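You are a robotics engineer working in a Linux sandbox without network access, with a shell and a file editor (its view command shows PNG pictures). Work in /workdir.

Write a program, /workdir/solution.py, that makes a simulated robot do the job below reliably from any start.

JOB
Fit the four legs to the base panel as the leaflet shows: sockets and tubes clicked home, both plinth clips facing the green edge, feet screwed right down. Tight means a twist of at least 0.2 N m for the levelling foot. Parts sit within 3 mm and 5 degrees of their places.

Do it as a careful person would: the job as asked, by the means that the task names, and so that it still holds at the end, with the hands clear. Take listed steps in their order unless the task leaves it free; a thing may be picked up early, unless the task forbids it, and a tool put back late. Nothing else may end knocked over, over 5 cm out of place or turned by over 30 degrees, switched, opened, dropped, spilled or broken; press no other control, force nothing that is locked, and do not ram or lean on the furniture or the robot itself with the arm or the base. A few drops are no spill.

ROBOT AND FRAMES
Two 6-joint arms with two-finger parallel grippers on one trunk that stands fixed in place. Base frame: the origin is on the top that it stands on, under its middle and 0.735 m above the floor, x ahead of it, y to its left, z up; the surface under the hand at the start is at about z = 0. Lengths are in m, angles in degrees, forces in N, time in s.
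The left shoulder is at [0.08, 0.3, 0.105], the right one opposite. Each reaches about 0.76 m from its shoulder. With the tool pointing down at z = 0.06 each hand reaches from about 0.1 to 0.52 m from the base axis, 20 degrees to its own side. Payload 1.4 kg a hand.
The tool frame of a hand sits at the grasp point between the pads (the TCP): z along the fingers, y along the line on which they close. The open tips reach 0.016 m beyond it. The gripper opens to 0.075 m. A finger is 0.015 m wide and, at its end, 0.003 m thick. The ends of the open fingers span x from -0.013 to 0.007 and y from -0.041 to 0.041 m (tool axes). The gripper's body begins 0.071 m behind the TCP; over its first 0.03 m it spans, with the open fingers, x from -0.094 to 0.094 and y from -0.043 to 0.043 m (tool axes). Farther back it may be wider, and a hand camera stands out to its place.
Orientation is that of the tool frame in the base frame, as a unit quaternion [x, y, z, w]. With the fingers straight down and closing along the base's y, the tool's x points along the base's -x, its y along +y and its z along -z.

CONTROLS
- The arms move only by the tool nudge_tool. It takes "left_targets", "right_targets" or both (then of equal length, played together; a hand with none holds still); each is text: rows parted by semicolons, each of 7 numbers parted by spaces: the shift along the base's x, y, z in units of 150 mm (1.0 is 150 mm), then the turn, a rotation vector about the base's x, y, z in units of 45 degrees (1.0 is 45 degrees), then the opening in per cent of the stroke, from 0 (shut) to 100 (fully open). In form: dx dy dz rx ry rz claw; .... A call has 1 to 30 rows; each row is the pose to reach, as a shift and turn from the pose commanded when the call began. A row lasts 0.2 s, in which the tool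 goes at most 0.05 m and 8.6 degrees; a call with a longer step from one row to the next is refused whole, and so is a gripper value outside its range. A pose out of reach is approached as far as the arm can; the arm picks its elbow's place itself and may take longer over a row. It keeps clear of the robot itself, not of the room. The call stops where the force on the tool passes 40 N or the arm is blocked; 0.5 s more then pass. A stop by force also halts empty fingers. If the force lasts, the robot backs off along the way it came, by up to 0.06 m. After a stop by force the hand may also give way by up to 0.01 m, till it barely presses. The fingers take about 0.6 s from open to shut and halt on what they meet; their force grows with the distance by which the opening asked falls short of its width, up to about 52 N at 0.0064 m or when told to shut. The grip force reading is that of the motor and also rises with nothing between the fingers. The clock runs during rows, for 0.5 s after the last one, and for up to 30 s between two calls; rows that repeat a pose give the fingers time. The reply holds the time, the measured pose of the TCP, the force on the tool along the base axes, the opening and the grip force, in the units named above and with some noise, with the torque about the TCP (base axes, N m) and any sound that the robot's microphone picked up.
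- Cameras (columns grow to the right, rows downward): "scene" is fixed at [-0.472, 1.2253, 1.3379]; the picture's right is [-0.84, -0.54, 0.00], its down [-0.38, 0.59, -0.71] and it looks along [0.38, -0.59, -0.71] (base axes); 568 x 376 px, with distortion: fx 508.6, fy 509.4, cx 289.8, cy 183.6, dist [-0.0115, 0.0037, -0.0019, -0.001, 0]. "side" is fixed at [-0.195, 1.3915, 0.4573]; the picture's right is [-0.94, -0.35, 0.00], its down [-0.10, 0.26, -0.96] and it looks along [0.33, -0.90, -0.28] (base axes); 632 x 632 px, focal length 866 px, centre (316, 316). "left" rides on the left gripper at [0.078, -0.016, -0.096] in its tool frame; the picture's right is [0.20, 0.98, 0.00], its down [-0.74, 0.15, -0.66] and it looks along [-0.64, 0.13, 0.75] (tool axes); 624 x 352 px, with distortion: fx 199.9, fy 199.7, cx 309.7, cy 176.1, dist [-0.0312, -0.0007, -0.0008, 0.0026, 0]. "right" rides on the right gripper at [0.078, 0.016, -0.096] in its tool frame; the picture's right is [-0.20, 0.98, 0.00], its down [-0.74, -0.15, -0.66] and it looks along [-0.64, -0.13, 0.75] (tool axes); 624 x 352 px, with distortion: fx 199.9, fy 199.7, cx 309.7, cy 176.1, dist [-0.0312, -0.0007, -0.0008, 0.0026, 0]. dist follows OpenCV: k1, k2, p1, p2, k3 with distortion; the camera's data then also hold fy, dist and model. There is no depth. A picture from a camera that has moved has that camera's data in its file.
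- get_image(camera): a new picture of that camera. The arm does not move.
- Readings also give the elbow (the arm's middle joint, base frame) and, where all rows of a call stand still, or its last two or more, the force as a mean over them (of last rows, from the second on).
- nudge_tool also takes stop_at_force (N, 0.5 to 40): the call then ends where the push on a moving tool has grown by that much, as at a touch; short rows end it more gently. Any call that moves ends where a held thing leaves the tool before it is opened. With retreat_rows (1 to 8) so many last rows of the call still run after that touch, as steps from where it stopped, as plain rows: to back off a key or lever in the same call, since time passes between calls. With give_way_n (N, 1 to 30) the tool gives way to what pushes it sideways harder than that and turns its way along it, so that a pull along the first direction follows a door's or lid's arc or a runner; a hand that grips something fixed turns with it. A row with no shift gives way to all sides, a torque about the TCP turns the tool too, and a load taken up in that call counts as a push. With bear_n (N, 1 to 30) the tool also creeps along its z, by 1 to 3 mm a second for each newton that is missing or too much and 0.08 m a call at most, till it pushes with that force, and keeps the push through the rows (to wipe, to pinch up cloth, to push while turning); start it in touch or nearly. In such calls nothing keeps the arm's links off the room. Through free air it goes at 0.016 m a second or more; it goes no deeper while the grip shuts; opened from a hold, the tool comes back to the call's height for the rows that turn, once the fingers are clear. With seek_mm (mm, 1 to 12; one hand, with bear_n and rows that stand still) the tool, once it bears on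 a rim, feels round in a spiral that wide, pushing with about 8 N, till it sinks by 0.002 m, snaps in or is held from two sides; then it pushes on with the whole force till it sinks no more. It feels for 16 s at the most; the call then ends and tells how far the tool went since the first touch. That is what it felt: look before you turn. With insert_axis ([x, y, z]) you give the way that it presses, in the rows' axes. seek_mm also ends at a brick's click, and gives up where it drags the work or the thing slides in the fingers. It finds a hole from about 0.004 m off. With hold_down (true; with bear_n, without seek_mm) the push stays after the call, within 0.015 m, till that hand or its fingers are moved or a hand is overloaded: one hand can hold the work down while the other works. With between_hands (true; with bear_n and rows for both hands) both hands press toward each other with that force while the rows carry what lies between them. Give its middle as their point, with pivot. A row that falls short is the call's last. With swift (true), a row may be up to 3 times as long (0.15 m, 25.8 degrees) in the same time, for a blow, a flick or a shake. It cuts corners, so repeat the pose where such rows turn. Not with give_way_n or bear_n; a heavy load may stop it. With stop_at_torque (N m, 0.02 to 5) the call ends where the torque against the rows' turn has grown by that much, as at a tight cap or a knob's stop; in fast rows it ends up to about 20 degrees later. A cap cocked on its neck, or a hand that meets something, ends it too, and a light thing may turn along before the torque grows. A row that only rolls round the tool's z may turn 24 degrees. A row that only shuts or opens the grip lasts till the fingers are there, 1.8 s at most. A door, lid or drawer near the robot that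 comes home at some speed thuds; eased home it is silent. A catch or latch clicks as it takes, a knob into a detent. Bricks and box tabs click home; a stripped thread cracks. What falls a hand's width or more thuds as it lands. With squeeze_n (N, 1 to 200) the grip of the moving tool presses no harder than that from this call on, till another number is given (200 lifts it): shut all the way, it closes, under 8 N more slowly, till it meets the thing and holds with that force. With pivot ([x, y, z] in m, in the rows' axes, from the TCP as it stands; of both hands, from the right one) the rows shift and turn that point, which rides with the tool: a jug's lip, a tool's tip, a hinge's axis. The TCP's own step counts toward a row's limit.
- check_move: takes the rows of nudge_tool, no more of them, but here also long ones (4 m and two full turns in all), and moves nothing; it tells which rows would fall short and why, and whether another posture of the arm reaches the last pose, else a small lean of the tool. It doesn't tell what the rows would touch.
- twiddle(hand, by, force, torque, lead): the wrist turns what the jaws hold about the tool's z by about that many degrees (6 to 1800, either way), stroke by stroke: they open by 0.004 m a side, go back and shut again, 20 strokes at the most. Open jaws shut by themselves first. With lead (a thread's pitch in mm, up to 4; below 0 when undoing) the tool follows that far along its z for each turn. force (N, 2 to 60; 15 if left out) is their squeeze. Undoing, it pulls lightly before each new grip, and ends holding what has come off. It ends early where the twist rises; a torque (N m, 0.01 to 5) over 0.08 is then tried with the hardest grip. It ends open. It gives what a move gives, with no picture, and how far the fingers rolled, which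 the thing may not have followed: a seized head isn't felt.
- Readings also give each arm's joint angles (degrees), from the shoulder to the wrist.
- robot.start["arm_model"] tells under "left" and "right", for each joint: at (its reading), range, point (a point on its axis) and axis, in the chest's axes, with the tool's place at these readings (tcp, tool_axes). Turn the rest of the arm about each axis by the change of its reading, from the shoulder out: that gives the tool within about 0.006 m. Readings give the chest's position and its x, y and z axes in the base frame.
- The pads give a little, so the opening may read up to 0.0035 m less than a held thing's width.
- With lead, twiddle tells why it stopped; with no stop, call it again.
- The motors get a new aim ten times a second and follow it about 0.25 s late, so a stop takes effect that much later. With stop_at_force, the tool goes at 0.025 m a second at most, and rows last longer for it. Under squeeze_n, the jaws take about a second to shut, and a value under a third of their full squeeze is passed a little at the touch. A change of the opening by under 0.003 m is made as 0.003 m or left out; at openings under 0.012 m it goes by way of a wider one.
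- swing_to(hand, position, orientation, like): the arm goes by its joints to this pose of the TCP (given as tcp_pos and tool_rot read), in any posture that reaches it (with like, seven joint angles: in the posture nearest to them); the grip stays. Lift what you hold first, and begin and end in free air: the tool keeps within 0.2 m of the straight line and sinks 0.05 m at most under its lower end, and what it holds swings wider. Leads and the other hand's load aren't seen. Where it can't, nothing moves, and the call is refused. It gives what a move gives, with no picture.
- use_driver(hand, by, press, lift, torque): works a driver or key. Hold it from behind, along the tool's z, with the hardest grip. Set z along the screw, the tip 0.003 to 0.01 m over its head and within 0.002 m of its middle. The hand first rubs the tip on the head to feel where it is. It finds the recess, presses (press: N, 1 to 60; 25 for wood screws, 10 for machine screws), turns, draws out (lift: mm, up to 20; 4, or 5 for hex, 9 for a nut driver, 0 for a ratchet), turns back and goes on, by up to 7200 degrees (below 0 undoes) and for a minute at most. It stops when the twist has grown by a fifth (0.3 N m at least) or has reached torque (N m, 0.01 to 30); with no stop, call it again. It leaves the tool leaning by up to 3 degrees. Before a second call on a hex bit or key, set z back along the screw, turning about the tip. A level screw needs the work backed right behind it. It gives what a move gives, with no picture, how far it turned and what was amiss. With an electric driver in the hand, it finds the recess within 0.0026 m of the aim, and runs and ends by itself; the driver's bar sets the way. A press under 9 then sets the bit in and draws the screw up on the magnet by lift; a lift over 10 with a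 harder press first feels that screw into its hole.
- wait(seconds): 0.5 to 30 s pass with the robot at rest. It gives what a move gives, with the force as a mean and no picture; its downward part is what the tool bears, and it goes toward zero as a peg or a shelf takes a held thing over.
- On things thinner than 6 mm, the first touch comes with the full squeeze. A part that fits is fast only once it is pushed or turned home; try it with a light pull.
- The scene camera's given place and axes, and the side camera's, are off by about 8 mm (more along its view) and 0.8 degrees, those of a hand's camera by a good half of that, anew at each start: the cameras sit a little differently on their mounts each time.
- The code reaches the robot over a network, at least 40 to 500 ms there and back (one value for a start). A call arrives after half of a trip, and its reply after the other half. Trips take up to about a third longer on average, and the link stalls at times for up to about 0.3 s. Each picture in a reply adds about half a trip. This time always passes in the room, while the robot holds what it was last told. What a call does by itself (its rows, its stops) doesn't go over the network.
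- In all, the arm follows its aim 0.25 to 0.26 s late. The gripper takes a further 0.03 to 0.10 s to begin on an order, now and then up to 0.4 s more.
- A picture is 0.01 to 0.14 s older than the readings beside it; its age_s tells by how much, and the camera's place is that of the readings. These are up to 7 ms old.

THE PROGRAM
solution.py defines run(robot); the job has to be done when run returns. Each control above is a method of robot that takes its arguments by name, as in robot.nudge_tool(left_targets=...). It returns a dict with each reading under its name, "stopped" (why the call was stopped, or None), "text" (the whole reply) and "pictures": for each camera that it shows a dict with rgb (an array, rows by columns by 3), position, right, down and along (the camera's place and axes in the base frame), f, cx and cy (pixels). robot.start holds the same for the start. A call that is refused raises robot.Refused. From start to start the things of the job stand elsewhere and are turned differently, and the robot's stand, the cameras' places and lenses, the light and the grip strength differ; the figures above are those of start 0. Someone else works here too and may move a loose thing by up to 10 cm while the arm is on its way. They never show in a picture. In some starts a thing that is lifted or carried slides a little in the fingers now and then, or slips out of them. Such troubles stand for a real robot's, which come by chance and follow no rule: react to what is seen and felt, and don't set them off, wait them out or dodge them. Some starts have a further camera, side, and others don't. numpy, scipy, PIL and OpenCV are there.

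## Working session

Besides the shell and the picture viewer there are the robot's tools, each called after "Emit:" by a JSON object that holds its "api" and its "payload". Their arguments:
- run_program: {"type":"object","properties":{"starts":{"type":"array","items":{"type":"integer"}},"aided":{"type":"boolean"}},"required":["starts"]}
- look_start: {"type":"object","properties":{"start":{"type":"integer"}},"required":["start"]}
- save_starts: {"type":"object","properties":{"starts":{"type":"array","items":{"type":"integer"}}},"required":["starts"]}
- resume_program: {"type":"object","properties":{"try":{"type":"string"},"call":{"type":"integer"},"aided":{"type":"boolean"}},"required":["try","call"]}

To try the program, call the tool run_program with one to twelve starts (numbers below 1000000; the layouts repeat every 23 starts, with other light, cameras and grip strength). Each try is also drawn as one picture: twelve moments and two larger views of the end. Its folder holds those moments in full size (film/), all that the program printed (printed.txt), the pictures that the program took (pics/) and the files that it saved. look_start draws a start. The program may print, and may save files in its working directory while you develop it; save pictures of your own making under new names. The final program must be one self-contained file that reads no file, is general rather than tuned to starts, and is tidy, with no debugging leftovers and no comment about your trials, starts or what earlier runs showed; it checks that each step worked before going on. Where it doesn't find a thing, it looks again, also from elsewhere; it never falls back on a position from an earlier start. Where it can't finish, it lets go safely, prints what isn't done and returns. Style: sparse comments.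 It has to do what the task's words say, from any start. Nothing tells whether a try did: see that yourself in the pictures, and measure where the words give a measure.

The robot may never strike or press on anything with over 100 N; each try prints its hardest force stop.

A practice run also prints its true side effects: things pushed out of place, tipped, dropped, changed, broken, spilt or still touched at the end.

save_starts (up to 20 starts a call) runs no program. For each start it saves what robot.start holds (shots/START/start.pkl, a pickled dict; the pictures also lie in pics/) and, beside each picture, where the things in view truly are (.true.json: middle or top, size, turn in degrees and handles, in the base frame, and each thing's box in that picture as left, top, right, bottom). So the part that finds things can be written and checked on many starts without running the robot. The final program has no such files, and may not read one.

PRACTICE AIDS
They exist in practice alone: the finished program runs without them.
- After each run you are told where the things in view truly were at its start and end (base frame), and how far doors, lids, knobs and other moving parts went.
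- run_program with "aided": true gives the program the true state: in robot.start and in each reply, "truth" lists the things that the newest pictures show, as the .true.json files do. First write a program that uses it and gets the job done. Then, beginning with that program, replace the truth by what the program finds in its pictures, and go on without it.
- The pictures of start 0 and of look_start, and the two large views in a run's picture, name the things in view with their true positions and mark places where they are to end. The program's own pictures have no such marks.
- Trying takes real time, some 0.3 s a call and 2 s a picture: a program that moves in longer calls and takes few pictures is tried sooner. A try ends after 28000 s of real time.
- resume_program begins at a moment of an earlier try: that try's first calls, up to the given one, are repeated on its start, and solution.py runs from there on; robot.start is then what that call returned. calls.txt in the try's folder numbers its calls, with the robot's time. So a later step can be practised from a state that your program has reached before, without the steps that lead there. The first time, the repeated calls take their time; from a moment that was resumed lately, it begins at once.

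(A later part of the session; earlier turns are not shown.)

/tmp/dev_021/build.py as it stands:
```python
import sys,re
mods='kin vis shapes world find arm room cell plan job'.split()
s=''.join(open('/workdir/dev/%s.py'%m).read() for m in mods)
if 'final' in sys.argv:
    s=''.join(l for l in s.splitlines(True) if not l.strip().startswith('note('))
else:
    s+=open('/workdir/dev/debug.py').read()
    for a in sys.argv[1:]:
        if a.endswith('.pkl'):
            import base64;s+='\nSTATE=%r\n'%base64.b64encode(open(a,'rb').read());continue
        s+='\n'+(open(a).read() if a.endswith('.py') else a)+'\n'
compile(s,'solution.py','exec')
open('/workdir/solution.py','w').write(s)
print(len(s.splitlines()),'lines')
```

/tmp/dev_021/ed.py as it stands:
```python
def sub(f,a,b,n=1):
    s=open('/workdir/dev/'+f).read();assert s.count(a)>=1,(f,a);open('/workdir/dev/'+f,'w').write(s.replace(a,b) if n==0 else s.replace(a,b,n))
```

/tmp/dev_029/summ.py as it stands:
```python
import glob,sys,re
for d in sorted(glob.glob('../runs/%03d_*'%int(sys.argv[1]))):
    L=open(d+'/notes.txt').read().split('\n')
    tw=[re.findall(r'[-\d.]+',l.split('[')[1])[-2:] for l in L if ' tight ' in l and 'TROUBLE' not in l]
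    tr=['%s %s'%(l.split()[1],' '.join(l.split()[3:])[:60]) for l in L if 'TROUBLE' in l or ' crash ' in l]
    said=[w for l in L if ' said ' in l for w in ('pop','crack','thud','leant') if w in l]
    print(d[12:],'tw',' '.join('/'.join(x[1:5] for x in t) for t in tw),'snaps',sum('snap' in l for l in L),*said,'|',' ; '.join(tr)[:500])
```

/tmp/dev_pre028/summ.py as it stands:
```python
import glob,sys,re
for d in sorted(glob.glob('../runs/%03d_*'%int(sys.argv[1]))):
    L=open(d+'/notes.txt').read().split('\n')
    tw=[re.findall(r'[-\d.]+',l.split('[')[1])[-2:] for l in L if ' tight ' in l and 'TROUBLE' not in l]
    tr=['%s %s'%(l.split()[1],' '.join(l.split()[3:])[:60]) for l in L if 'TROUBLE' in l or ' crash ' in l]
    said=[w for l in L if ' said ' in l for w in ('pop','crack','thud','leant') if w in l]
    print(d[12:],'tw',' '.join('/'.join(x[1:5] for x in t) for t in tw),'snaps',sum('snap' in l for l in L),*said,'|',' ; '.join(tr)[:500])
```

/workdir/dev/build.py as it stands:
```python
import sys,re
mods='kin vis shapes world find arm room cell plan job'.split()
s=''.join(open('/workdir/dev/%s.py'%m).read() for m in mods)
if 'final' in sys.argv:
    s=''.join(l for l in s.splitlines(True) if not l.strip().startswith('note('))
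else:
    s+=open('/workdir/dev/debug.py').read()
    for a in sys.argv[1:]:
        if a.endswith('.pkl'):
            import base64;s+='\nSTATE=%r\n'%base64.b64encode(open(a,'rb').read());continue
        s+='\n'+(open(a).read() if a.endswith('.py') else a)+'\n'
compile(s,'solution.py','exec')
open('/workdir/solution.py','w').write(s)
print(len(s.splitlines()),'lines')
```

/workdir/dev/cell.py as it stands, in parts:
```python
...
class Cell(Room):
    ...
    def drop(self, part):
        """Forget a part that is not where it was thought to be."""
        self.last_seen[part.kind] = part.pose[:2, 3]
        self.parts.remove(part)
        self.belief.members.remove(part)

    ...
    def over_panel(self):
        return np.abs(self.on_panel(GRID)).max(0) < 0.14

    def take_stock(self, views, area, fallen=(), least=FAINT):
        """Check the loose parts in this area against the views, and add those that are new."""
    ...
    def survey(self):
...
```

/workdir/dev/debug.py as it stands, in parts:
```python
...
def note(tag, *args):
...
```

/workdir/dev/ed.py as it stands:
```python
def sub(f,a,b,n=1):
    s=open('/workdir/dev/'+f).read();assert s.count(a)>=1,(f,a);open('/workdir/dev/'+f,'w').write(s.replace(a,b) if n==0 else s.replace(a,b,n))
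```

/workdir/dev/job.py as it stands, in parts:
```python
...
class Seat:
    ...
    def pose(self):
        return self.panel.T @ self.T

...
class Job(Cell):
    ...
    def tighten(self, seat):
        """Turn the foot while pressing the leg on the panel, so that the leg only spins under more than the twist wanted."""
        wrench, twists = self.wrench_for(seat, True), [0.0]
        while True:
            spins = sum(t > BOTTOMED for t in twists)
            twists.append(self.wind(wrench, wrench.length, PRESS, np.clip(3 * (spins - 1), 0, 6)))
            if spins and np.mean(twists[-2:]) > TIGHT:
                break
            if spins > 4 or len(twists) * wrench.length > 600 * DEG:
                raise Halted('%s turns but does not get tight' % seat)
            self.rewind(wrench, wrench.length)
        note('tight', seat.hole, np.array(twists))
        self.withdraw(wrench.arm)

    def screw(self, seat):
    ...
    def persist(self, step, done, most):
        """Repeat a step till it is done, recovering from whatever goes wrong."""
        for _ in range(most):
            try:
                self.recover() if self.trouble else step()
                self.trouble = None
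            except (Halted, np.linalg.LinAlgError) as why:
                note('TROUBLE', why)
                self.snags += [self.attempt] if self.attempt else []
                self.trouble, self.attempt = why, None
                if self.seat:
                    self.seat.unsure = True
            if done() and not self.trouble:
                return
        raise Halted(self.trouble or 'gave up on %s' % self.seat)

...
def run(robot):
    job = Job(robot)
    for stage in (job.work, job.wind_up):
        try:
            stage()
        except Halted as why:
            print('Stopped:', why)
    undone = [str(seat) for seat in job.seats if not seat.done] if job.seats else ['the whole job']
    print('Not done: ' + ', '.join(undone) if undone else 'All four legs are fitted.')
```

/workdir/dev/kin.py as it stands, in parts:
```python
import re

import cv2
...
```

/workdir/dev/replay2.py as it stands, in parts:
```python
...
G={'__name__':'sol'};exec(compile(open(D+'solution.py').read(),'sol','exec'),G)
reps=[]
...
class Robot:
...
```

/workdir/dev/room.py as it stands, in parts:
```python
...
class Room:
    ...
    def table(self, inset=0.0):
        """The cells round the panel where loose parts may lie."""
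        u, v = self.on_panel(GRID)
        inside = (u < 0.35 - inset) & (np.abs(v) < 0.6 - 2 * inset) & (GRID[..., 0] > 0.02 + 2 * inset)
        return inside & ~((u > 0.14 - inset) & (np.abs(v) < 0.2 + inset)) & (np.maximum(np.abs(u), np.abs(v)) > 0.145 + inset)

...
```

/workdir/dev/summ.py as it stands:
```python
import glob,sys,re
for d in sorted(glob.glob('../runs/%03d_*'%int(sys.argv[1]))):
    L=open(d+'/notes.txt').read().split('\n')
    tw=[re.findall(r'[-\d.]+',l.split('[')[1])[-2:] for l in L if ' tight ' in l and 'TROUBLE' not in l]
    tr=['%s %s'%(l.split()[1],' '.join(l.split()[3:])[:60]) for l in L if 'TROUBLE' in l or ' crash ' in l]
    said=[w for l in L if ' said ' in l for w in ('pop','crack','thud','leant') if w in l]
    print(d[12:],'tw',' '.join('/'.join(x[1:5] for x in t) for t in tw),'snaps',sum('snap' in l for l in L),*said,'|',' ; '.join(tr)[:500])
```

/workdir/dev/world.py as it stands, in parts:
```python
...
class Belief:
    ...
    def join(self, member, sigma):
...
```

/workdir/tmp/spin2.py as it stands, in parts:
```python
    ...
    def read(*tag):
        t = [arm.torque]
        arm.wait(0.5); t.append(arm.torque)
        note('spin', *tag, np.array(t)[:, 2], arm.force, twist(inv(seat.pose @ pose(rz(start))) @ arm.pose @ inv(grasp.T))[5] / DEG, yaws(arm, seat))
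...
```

```bash
cd /workdir/dev; export OMP_NUM_THREADS=1 OPENBLAS_NUM_THREADS=1; mkdir -p /workdir/tmp/scratch; cat > t70.py <<'E'
src=open('/workdir/dev/replay2.py').read().split('out=[]')[0];exec(src)
os.chdir('/workdir/tmp/scratch')
G['note']=lambda *a:None
R=Robot(0,10**6);R.start=dict(R.start)
first=reps[0][3]
job=G['JOB'](R);keep={}
old=G['Cell'].take_stock
def ts(self,views,area,*a): keep['v']=views;return old(self,views,area,*a)
G['Cell'].take_stock=ts
try: job.survey()
except (SystemExit,AssertionError) as e: print('diverged',e)
G['Cell'].take_stock=old
fmt=lambda ps:' '.join('%s(%.2f,%.2f,%.1f)'%(p.kind[0],*p.pose[:2,3],p.pose[2,2]) for p in ps)
print(fmt(job.parts))
far=lambda k:max((p for p in job.parts if p.kind==k),key=lambda p:p.pose[1,3])
for kinds,want in ((['socket'],'socket'),(['socket','foot'],'socket'),(['socket','foot'],'foot'),(['tube'],'tube'),(['clip'],'clip'),([],'clip')):
    gone=[far(k) for k in kinds];a=fmt(gone)
    for p in gone: job.drop(p)
    t=time.time();new=job.take_stock(keep['v'],job.table()|job.over_panel(),[want],G['PLAIN'])
    print(want,'| dropped',a,'| found',fmt(new),'%.1fs'%(time.time()-t))
E
python3 t70.py 31_123; python3 t70.py 31_121
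```

```text
s(0.19,-0.06,1.0) s(0.28,-0.05,1.0) t(0.22,-0.18,1.0) f(0.42,-0.06,1.0) t(0.37,-0.20,0.0) f(0.47,-0.25,1.0) f(0.45,0.40,1.0) t(0.36,0.46,-0.0) s(0.25,0.36,1.0) t(0.17,0.57,0.0) f(0.41,0.60,1.0) s(0.12,0.39,0.9) c(0.51,0.51,1.0) c(0.56,-0.14,1.0)
socket | dropped s(0.12,0.39,0.9) | found s(0.12,0.39,0.9) 6.6s
socket | dropped s(0.12,0.39,0.9) f(0.41,0.60,1.0) | found f(0.40,0.59,1.0) s(0.12,0.39,0.9) 5.8s
foot | dropped s(0.12,0.39,0.9) f(0.40,0.59,1.0) | found f(0.40,0.59,1.0) s(0.12,0.39,0.9) 5.7s
tube | dropped t(0.17,0.57,0.0) | found t(0.17,0.57,0.0) 4.6s
clip | dropped c(0.51,0.51,1.0) | found c(0.50,0.51,1.0) 4.8s
clip | dropped  | found  4.9s
s(0.34,0.38,1.0) t(0.29,0.56,-0.0) s(0.31,-0.04,1.0) f(0.44,0.41,1.0) t(0.35,-0.18,-0.0) f(0.45,-0.07,1.0) f(0.59,0.52,1.0) t(0.24,-0.20,-0.0) s(0.14,0.33,1.0) f(0.45,-0.25,1.0) s(0.15,-0.06,0.9) t(0.16,0.53,0.0) c(0.46,0.58,1.0) c(0.54,-0.15,1.0)
socket | dropped s(0.34,0.38,1.0) | found s(0.34,0.38,1.0) 6.7s
socket | dropped s(0.34,0.38,1.0) f(0.59,0.52,1.0) | found s(0.34,0.38,1.0) f(0.59,0.52,1.0) 6.3s
foot | dropped s(0.34,0.38,1.0) f(0.59,0.52,1.0) | found s(0.34,0.38,1.0) f(0.59,0.52,1.0) 6.0s
tube | dropped t(0.29,0.56,-0.0) | found t(0.29,0.56,0.0) 4.9s
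clip | dropped c(0.46,0.58,1.0) | found c(0.46,0.58,1.0) 4.9s
clip | dropped  | found  4.9s
```

```bash
cd /workdir/dev && export OMP_NUM_THREADS=1 OPENBLAS_NUM_THREADS=1 && python3 - <<'E'
from ed import sub
sub('job.py',"""        except Halted as why:
            print('Stopped:', why)
""","""        except Exception as why:
            note('crash', traceback.format_exc())
            job.trouble = why
            print('Stopped:', why)
""")
E
python3 build.py final; python3 lint.py | head -4; python3 build.py; rm -rf /tmp/dev_032; mkdir /tmp/dev_032; cp *.py /tmp/dev_032/
```

```text
2080 lines
unused run
unused arg edges eye
unused arg edges step
unused arg edges step
2231 lines
```

Emit:
{"api": "run_program", "payload": {"starts": [124,125,126], "aided": false}}

```text
start 124: the program ran to its end; ended at 2700 s after 1357 calls; force stops 0; side effects: none; picture: runs/032_start124/film.png
truly, at the start (base frame, m): plinth clip middle [0.365, 0.484, 0.009], turned 57.0 degrees; plinth clip middle [0.57, -0.322, 0.009], turned -165.0 degrees; leg socket middle [0.16, 0.07, 0.022], turned 24.0 degrees; leg tube middle [0.247, 0.384, 0.017], turned 3.0 degrees; levelling foot middle [0.469, 0.263, 0.021], turned -75.0 degrees; leg socket middle [0.323, -0.226, 0.022], turned -131.0 degrees; leg tube middle [0.143, -0.174, 0.017], turned -28.0 degrees; levelling foot middle [0.157, -0.064, 0.021], turned 171.0 degrees; leg socket middle [0.374, 0.265, 0.028], turned -93.0 degrees; leg tube middle [0.426, 0.391, 0.017], turned 29.0 degrees; levelling foot middle [0.622, 0.397, 0.021], turned -149.0 degrees; leg socket middle [0.414, -0.169, 0.028], turned -93.0 degrees; leg tube middle [0.408, -0.293, 0.017], turned 1.0 degrees; levelling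 foot middle [0.222, -0.344, 0.021], turned -11.0 degrees; socket block middle [0.328, 0.268, 0.009], turned -93.0 degrees; socket block middle [0.368, -0.166, 0.009], turned -93.0 degrees
truly, at the end (base frame, m): plinth clip middle [0.268, -0.019, 0.059], turned -91.0 degrees; plinth clip middle [0.268, 0.151, 0.059], turned -90.0 degrees; leg socket middle [0.275, 0.151, 0.028], turned 70.0 degrees; leg tube middle [0.274, -0.019, 0.077], turned 173.0 degrees; levelling foot middle [0.274, -0.019, 0.122], turned -78.0 degrees; leg socket middle [0.274, -0.019, 0.028], turned -110.0 degrees; leg tube middle [0.454, -0.02, 0.077], turned 36.0 degrees; levelling foot middle [0.275, 0.151, 0.122], turned -80.0 degrees; leg socket middle [0.455, 0.15, 0.028], turned 178.0 degrees; leg tube middle [0.455, 0.15, 0.077], turned 136.0 degrees; levelling foot middle [0.455, 0.15, 0.122], turned 134.0 degrees; leg socket middle [0.454, -0.02, 0.028], turned 126.0 degrees; leg tube middle [0.275, 0.151, 0.077], turned 90.0 degrees; levelling foot middle [0.454, -0.02, 0.122], turned -16.0 degrees; long green tile middle [0.14, 0.654, 0.009], turned 0.0 degrees; grid yoke middle [0.235, -0.475, 0.022], turned -90.0 degrees
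All four legs are fitted.

start 125: the program ran to its end; ended at 2371 s after 1369 calls; force stops 0; side effects: none; picture: runs/032_start125/film.png
truly, at the start (base frame, m): plinth clip middle [0.416, 0.396, 0.009], turned -113.0 degrees; plinth clip middle [0.533, -0.158, 0.009], turned -71.0 degrees; leg socket middle [0.136, 0.39, 0.022], turned 161.0 degrees; leg tube middle [0.168, 0.544, 0.017], turned 117.0 degrees; levelling foot middle [0.589, 0.509, 0.021], turned -45.0 degrees; leg socket middle [0.113, 0.034, 0.022], turned 33.0 degrees; leg tube middle [0.19, -0.126, 0.017], turned -64.0 degrees; levelling foot middle [0.624, -0.2, 0.021], turned 62.0 degrees; leg socket middle [0.284, 0.372, 0.028], turned -92.0 degrees; leg tube middle [0.396, 0.515, 0.017], turned -76.0 degrees; levelling foot middle [0.277, 0.547, 0.021], turned 158.0 degrees; leg socket middle [0.419, -0.057, 0.028], turned -108.0 degrees; leg tube middle [0.319, -0.167, 0.017], turned -137.0 degrees; levelling foot middle [0.416, -0.226, 0.021], turned 63.0 degrees; face plate middle [0.44, -0.375, 0.022], turned -90.0 degrees; plate rest middle [0.36, -0.375, 0.009], turned -90.0 degrees
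truly, at the end (base frame, m): plinth clip middle [0.268, 0.25, 0.059], turned -91.0 degrees; plinth clip middle [0.267, 0.081, 0.059], turned -89.0 degrees; leg socket middle [0.275, 0.25, 0.028], turned 22.0 degrees; leg tube middle [0.455, 0.25, 0.077], turned -3.0 degrees; levelling foot middle [0.455, 0.25, 0.122], turned -134.0 degrees; leg socket middle [0.454, 0.08, 0.028], turned 145.0 degrees; leg tube middle [0.455, 0.08, 0.077], turned -6.0 degrees; levelling foot middle [0.455, 0.08, 0.122], turned 11.0 degrees; leg socket middle [0.455, 0.25, 0.028], turned 125.0 degrees; leg tube middle [0.275, 0.25, 0.077], turned 120.0 degrees; levelling foot middle [0.275, 0.25, 0.122], turned 143.0 degrees; leg socket middle [0.274, 0.08, 0.028], turned -106.0 degrees; leg tube middle [0.274, 0.08, 0.077], turned 26.0 degrees; levelling foot middle [0.274, 0.08, 0.122], turned 113.0 degrees; grid yoke middle [0.235, -0.375, 0.022], turned -90.0 degrees; socket block middle [0.238, 0.373, 0.009], turned -92.0 degrees
All four legs are fitted.

start 126: the program ran to its end; ended at 2252 s after 1376 calls; force stops 0; side effects: none; picture: runs/032_start126/film.png
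truly, at the start (base frame, m): plinth clip middle [0.504, 0.463, 0.009], turned 147.0 degrees; plinth clip middle [0.517, -0.127, 0.009], turned 5.0 degrees; leg socket middle [0.18, 0.354, 0.022], turned 94.0 degrees; leg tube middle [0.251, 0.541, 0.017], turned 49.0 degrees; levelling foot middle [0.592, 0.573, 0.021], turned -6.0 degrees; leg socket middle [0.158, -0.006, 0.022], turned -135.0 degrees; leg tube middle [0.144, -0.114, 0.017], turned 27.0 degrees; levelling foot middle [0.607, -0.15, 0.021], turned -48.0 degrees; leg socket middle [0.315, 0.449, 0.022], turned 128.0 degrees; leg tube middle [0.368, 0.558, 0.017], turned 19.0 degrees; levelling foot middle [0.168, 0.474, 0.021], turned 97.0 degrees; leg socket middle [0.382, -0.034, 0.028], turned -94.0 degrees; leg tube middle [0.29, -0.161, 0.017], turned -158.0 degrees; levelling foot middle [0.433, -0.173, 0.021], turned 51.0 degrees; face plate middle [0.44, -0.375, 0.022], turned -90.0 degrees; plate rest middle [0.36, -0.375, 0.009], turned -90.0 degrees
truly, at the end (base frame, m): plinth clip middle [0.268, 0.25, 0.059], turned -90.0 degrees; plinth clip middle [0.268, 0.081, 0.059], turned -90.0 degrees; leg socket middle [0.274, 0.08, 0.028], turned -106.0 degrees; leg tube middle [0.274, 0.08, 0.077], turned 10.0 degrees; levelling foot middle [0.455, 0.25, 0.122], turned -52.0 degrees; leg socket middle [0.455, 0.25, 0.028], turned -148.0 degrees; leg tube middle [0.455, 0.25, 0.077], turned 18.0 degrees; levelling foot middle [0.274, 0.08, 0.122], turned 32.0 degrees; leg socket middle [0.275, 0.25, 0.028], turned -16.0 degrees; leg tube middle [0.274, 0.25, 0.077], turned 101.0 degrees; levelling foot middle [0.455, 0.08, 0.122], turned -53.0 degrees; leg socket middle [0.454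, 0.08, 0.028], turned 155.0 degrees; leg tube middle [0.455, 0.08, 0.077], turned 69.0 degrees; levelling foot middle [0.274, 0.251, 0.122], turned 151.0 degrees; grid yoke middle [0.235, -0.375, 0.022], turned -90.0 degrees; long green tile middle [0.14, 0.754, 0.009], turned 0.0 degrees
All four legs are fitted.
```

```bash
cd /workdir/dev; python3 summ.py 32; grep -h "TROUBLE\|crash\|spare" ../runs/032_start*/notes.txt | cut -c1-200
```

```text
start124 tw .45/.4 .36/.37 .34/.36 .42/.38 snaps 8 | #285 the tube has moved
start125 tw .4/.41 .39/.38 .31/.3 .43/.38 snaps 8 | #252 the tube has moved ; #278 the right arm stopped in row 5 (right hand): the held thing 
start126 tw .42/.4 .35/.35 .36/.44 .44/.41 snaps 8 | #382 the tube has moved
514 #285 TROUBLE the tube has moved
388 #252 TROUBLE the tube has moved
431 #278 TROUBLE the right arm stopped in row 5 (right hand): the held thing left the tool; the commanded pose is now the measured one
552 #382 TROUBLE the tube has moved
```

View /workdir/runs/032_start124/film.png

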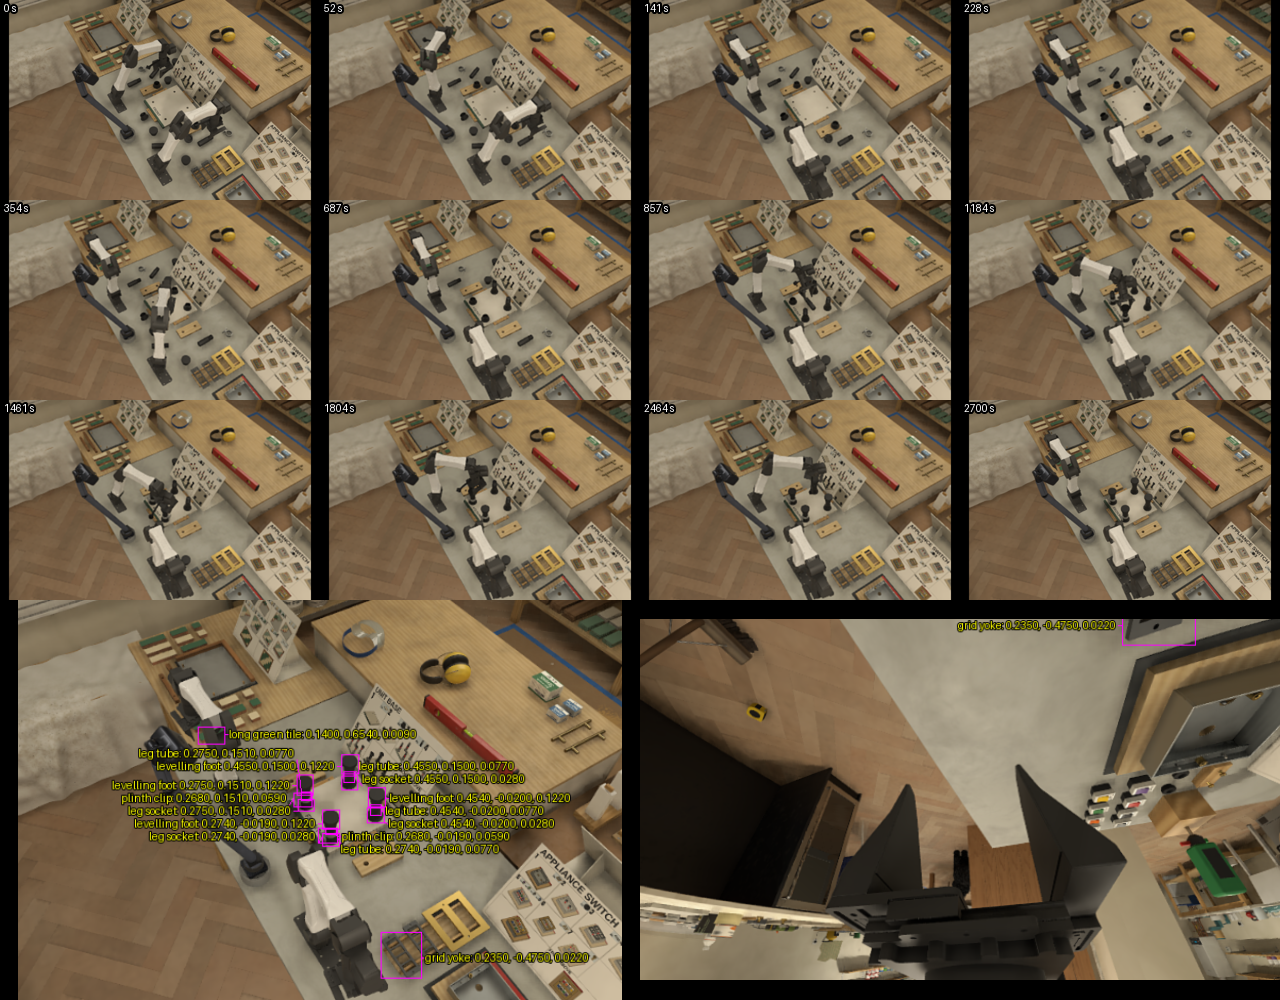

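```bash
cd /workdir/dev && export OMP_NUM_THREADS=1 OPENBLAS_NUM_THREADS=1 && python3 - <<'E'
from ed import sub
sub('kin.py',"import re\n",'''"""Fits the four legs to the base panel: sockets, tubes, the two plinth clips, then the feet.

The hand cameras find the panel and the parts, and every picture also refines the arms' true geometry."""
import re
''')
sub('job.py',"""        note('tight', seat.hole, np.array(twists))
""","""        note('tight', seat.hole, np.array(twists))
        print('Tightened %s with %.2f N m.' % (seat, np.mean(twists[-2:])))
""")
sub('job.py',"""                note('TROUBLE', why)
""","""                note('TROUBLE', why)
                print('Setback:', why)
""")
E
python3 build.py final; python3 lint.py | head -4; grep -n "#" /workdir/solution.py; grep -n -i "note\|debug\|trial\|truth\|open(\|import \|pickle\|traceback" /workdir/solution.py; python3 - <<'E'
import ast,builtins
src=open('/workdir/solution.py').read();t=ast.parse(src)
G={'__name__':'x'};exec(compile(src,'s','exec'),G)
import symtable
def walk(s):
    for y in s.get_symbols():
        if y.is_global() and y.is_referenced() and y.get_name() not in G and not hasattr(builtins,y.get_name()): print('undefined',y.get_name(),s.get_name())
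    for c in s.get_children(): walk(c)
walk(symtable.symtable(src,'s','exec'))
print('names ok')
E
sed -n 1,12p /workdir/solution.py; tail -32 /workdir/solution.py; head -5 ../runs/032_start125/calls.txt | cut -c1-200
```

```text
2085 lines
unused run
unused arg edges eye
unused arg edges step
unused arg edges step
15:# Geometry
84:# Arm kinematics: yaw, shoulder, elbow, wrist pitch, wrist side, roll
192:# Shapes and pictures
426:# What is known of the arms and the parts
831:# Moving an arm
1073:# Keeping clear
1180:# Looking round
1403:# Choosing grasps
1540:# The job
4:import re
6:import cv2
7:import numpy as np
8:from scipy.optimize import linear_sum_assignment
9:from scipy.spatial.transform import Rotation as Rot
undefined j top
undefined t top
undefined w top
undefined h top
undefined extra top
undefined c top
undefined turn top
undefined side top
names ok
"""Fits the four legs to the base panel: sockets, tubes, the two plinth clips, then the feet.

The hand cameras find the panel and the parts, and every picture also refines the arms' true geometry."""
import re

import cv2
import numpy as np
from scipy.optimize import linear_sum_assignment
from scipy.spatial.transform import Rotation as Rot

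DEG = np.pi / 180
EX, EY, EZ = np.eye(3)
                for arm in self.arms:
                    arm.heard = ''
                self.seat, seat.below = seat, [s.part for s in self.seats if s.hole == seat.hole and s.done]
                self.persist(self.advance, lambda: seat.done, 30)
                if seat.kind == 'foot' and seat.hole < len(clips):
                    self.check_clip(clips[seat.hole])
        for seat in clips:
            self.check_clip(seat)

    def wind_up(self):
        """Leave the hands empty and clear."""
        def step():
            for arm in self.arms:
                if arm.held:
                    self.put_down(arm)
            for arm in self.arms:
                self.park(arm)

        self.rests = None
        self.persist(step, lambda: all(parked(arm) and not arm.held for arm in self.arms), 8)


def run(robot):
    job = Job(robot)
    for stage in (job.work, job.wind_up):
        try:
            stage()
        except Exception as why:
            job.trouble = why
            print('Stopped:', why)
    undone = [str(seat) for seat in job.seats if not seat.done] if job.seats else ['the whole job']
    print('Not done: ' + ', '.join(undone) if undone else 'All four legs are fitted.')
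1 0.9 s swing_to
2 1.8 s swing_to
3 3.5 s nudge_tool
4 7.8 s nudge_tool
5 9.0 s wait
```

```bash
cd /workdir/dev; rm -rf /tmp/dev_033; mkdir /tmp/dev_033; cp *.py /tmp/dev_033/; cp /workdir/solution.py /workdir/dev/final_033.txt; md5sum /workdir/solution.py
```

```text
f1bcbf78a310cfd3b1fec56f526916ee  /workdir/solution.py
```

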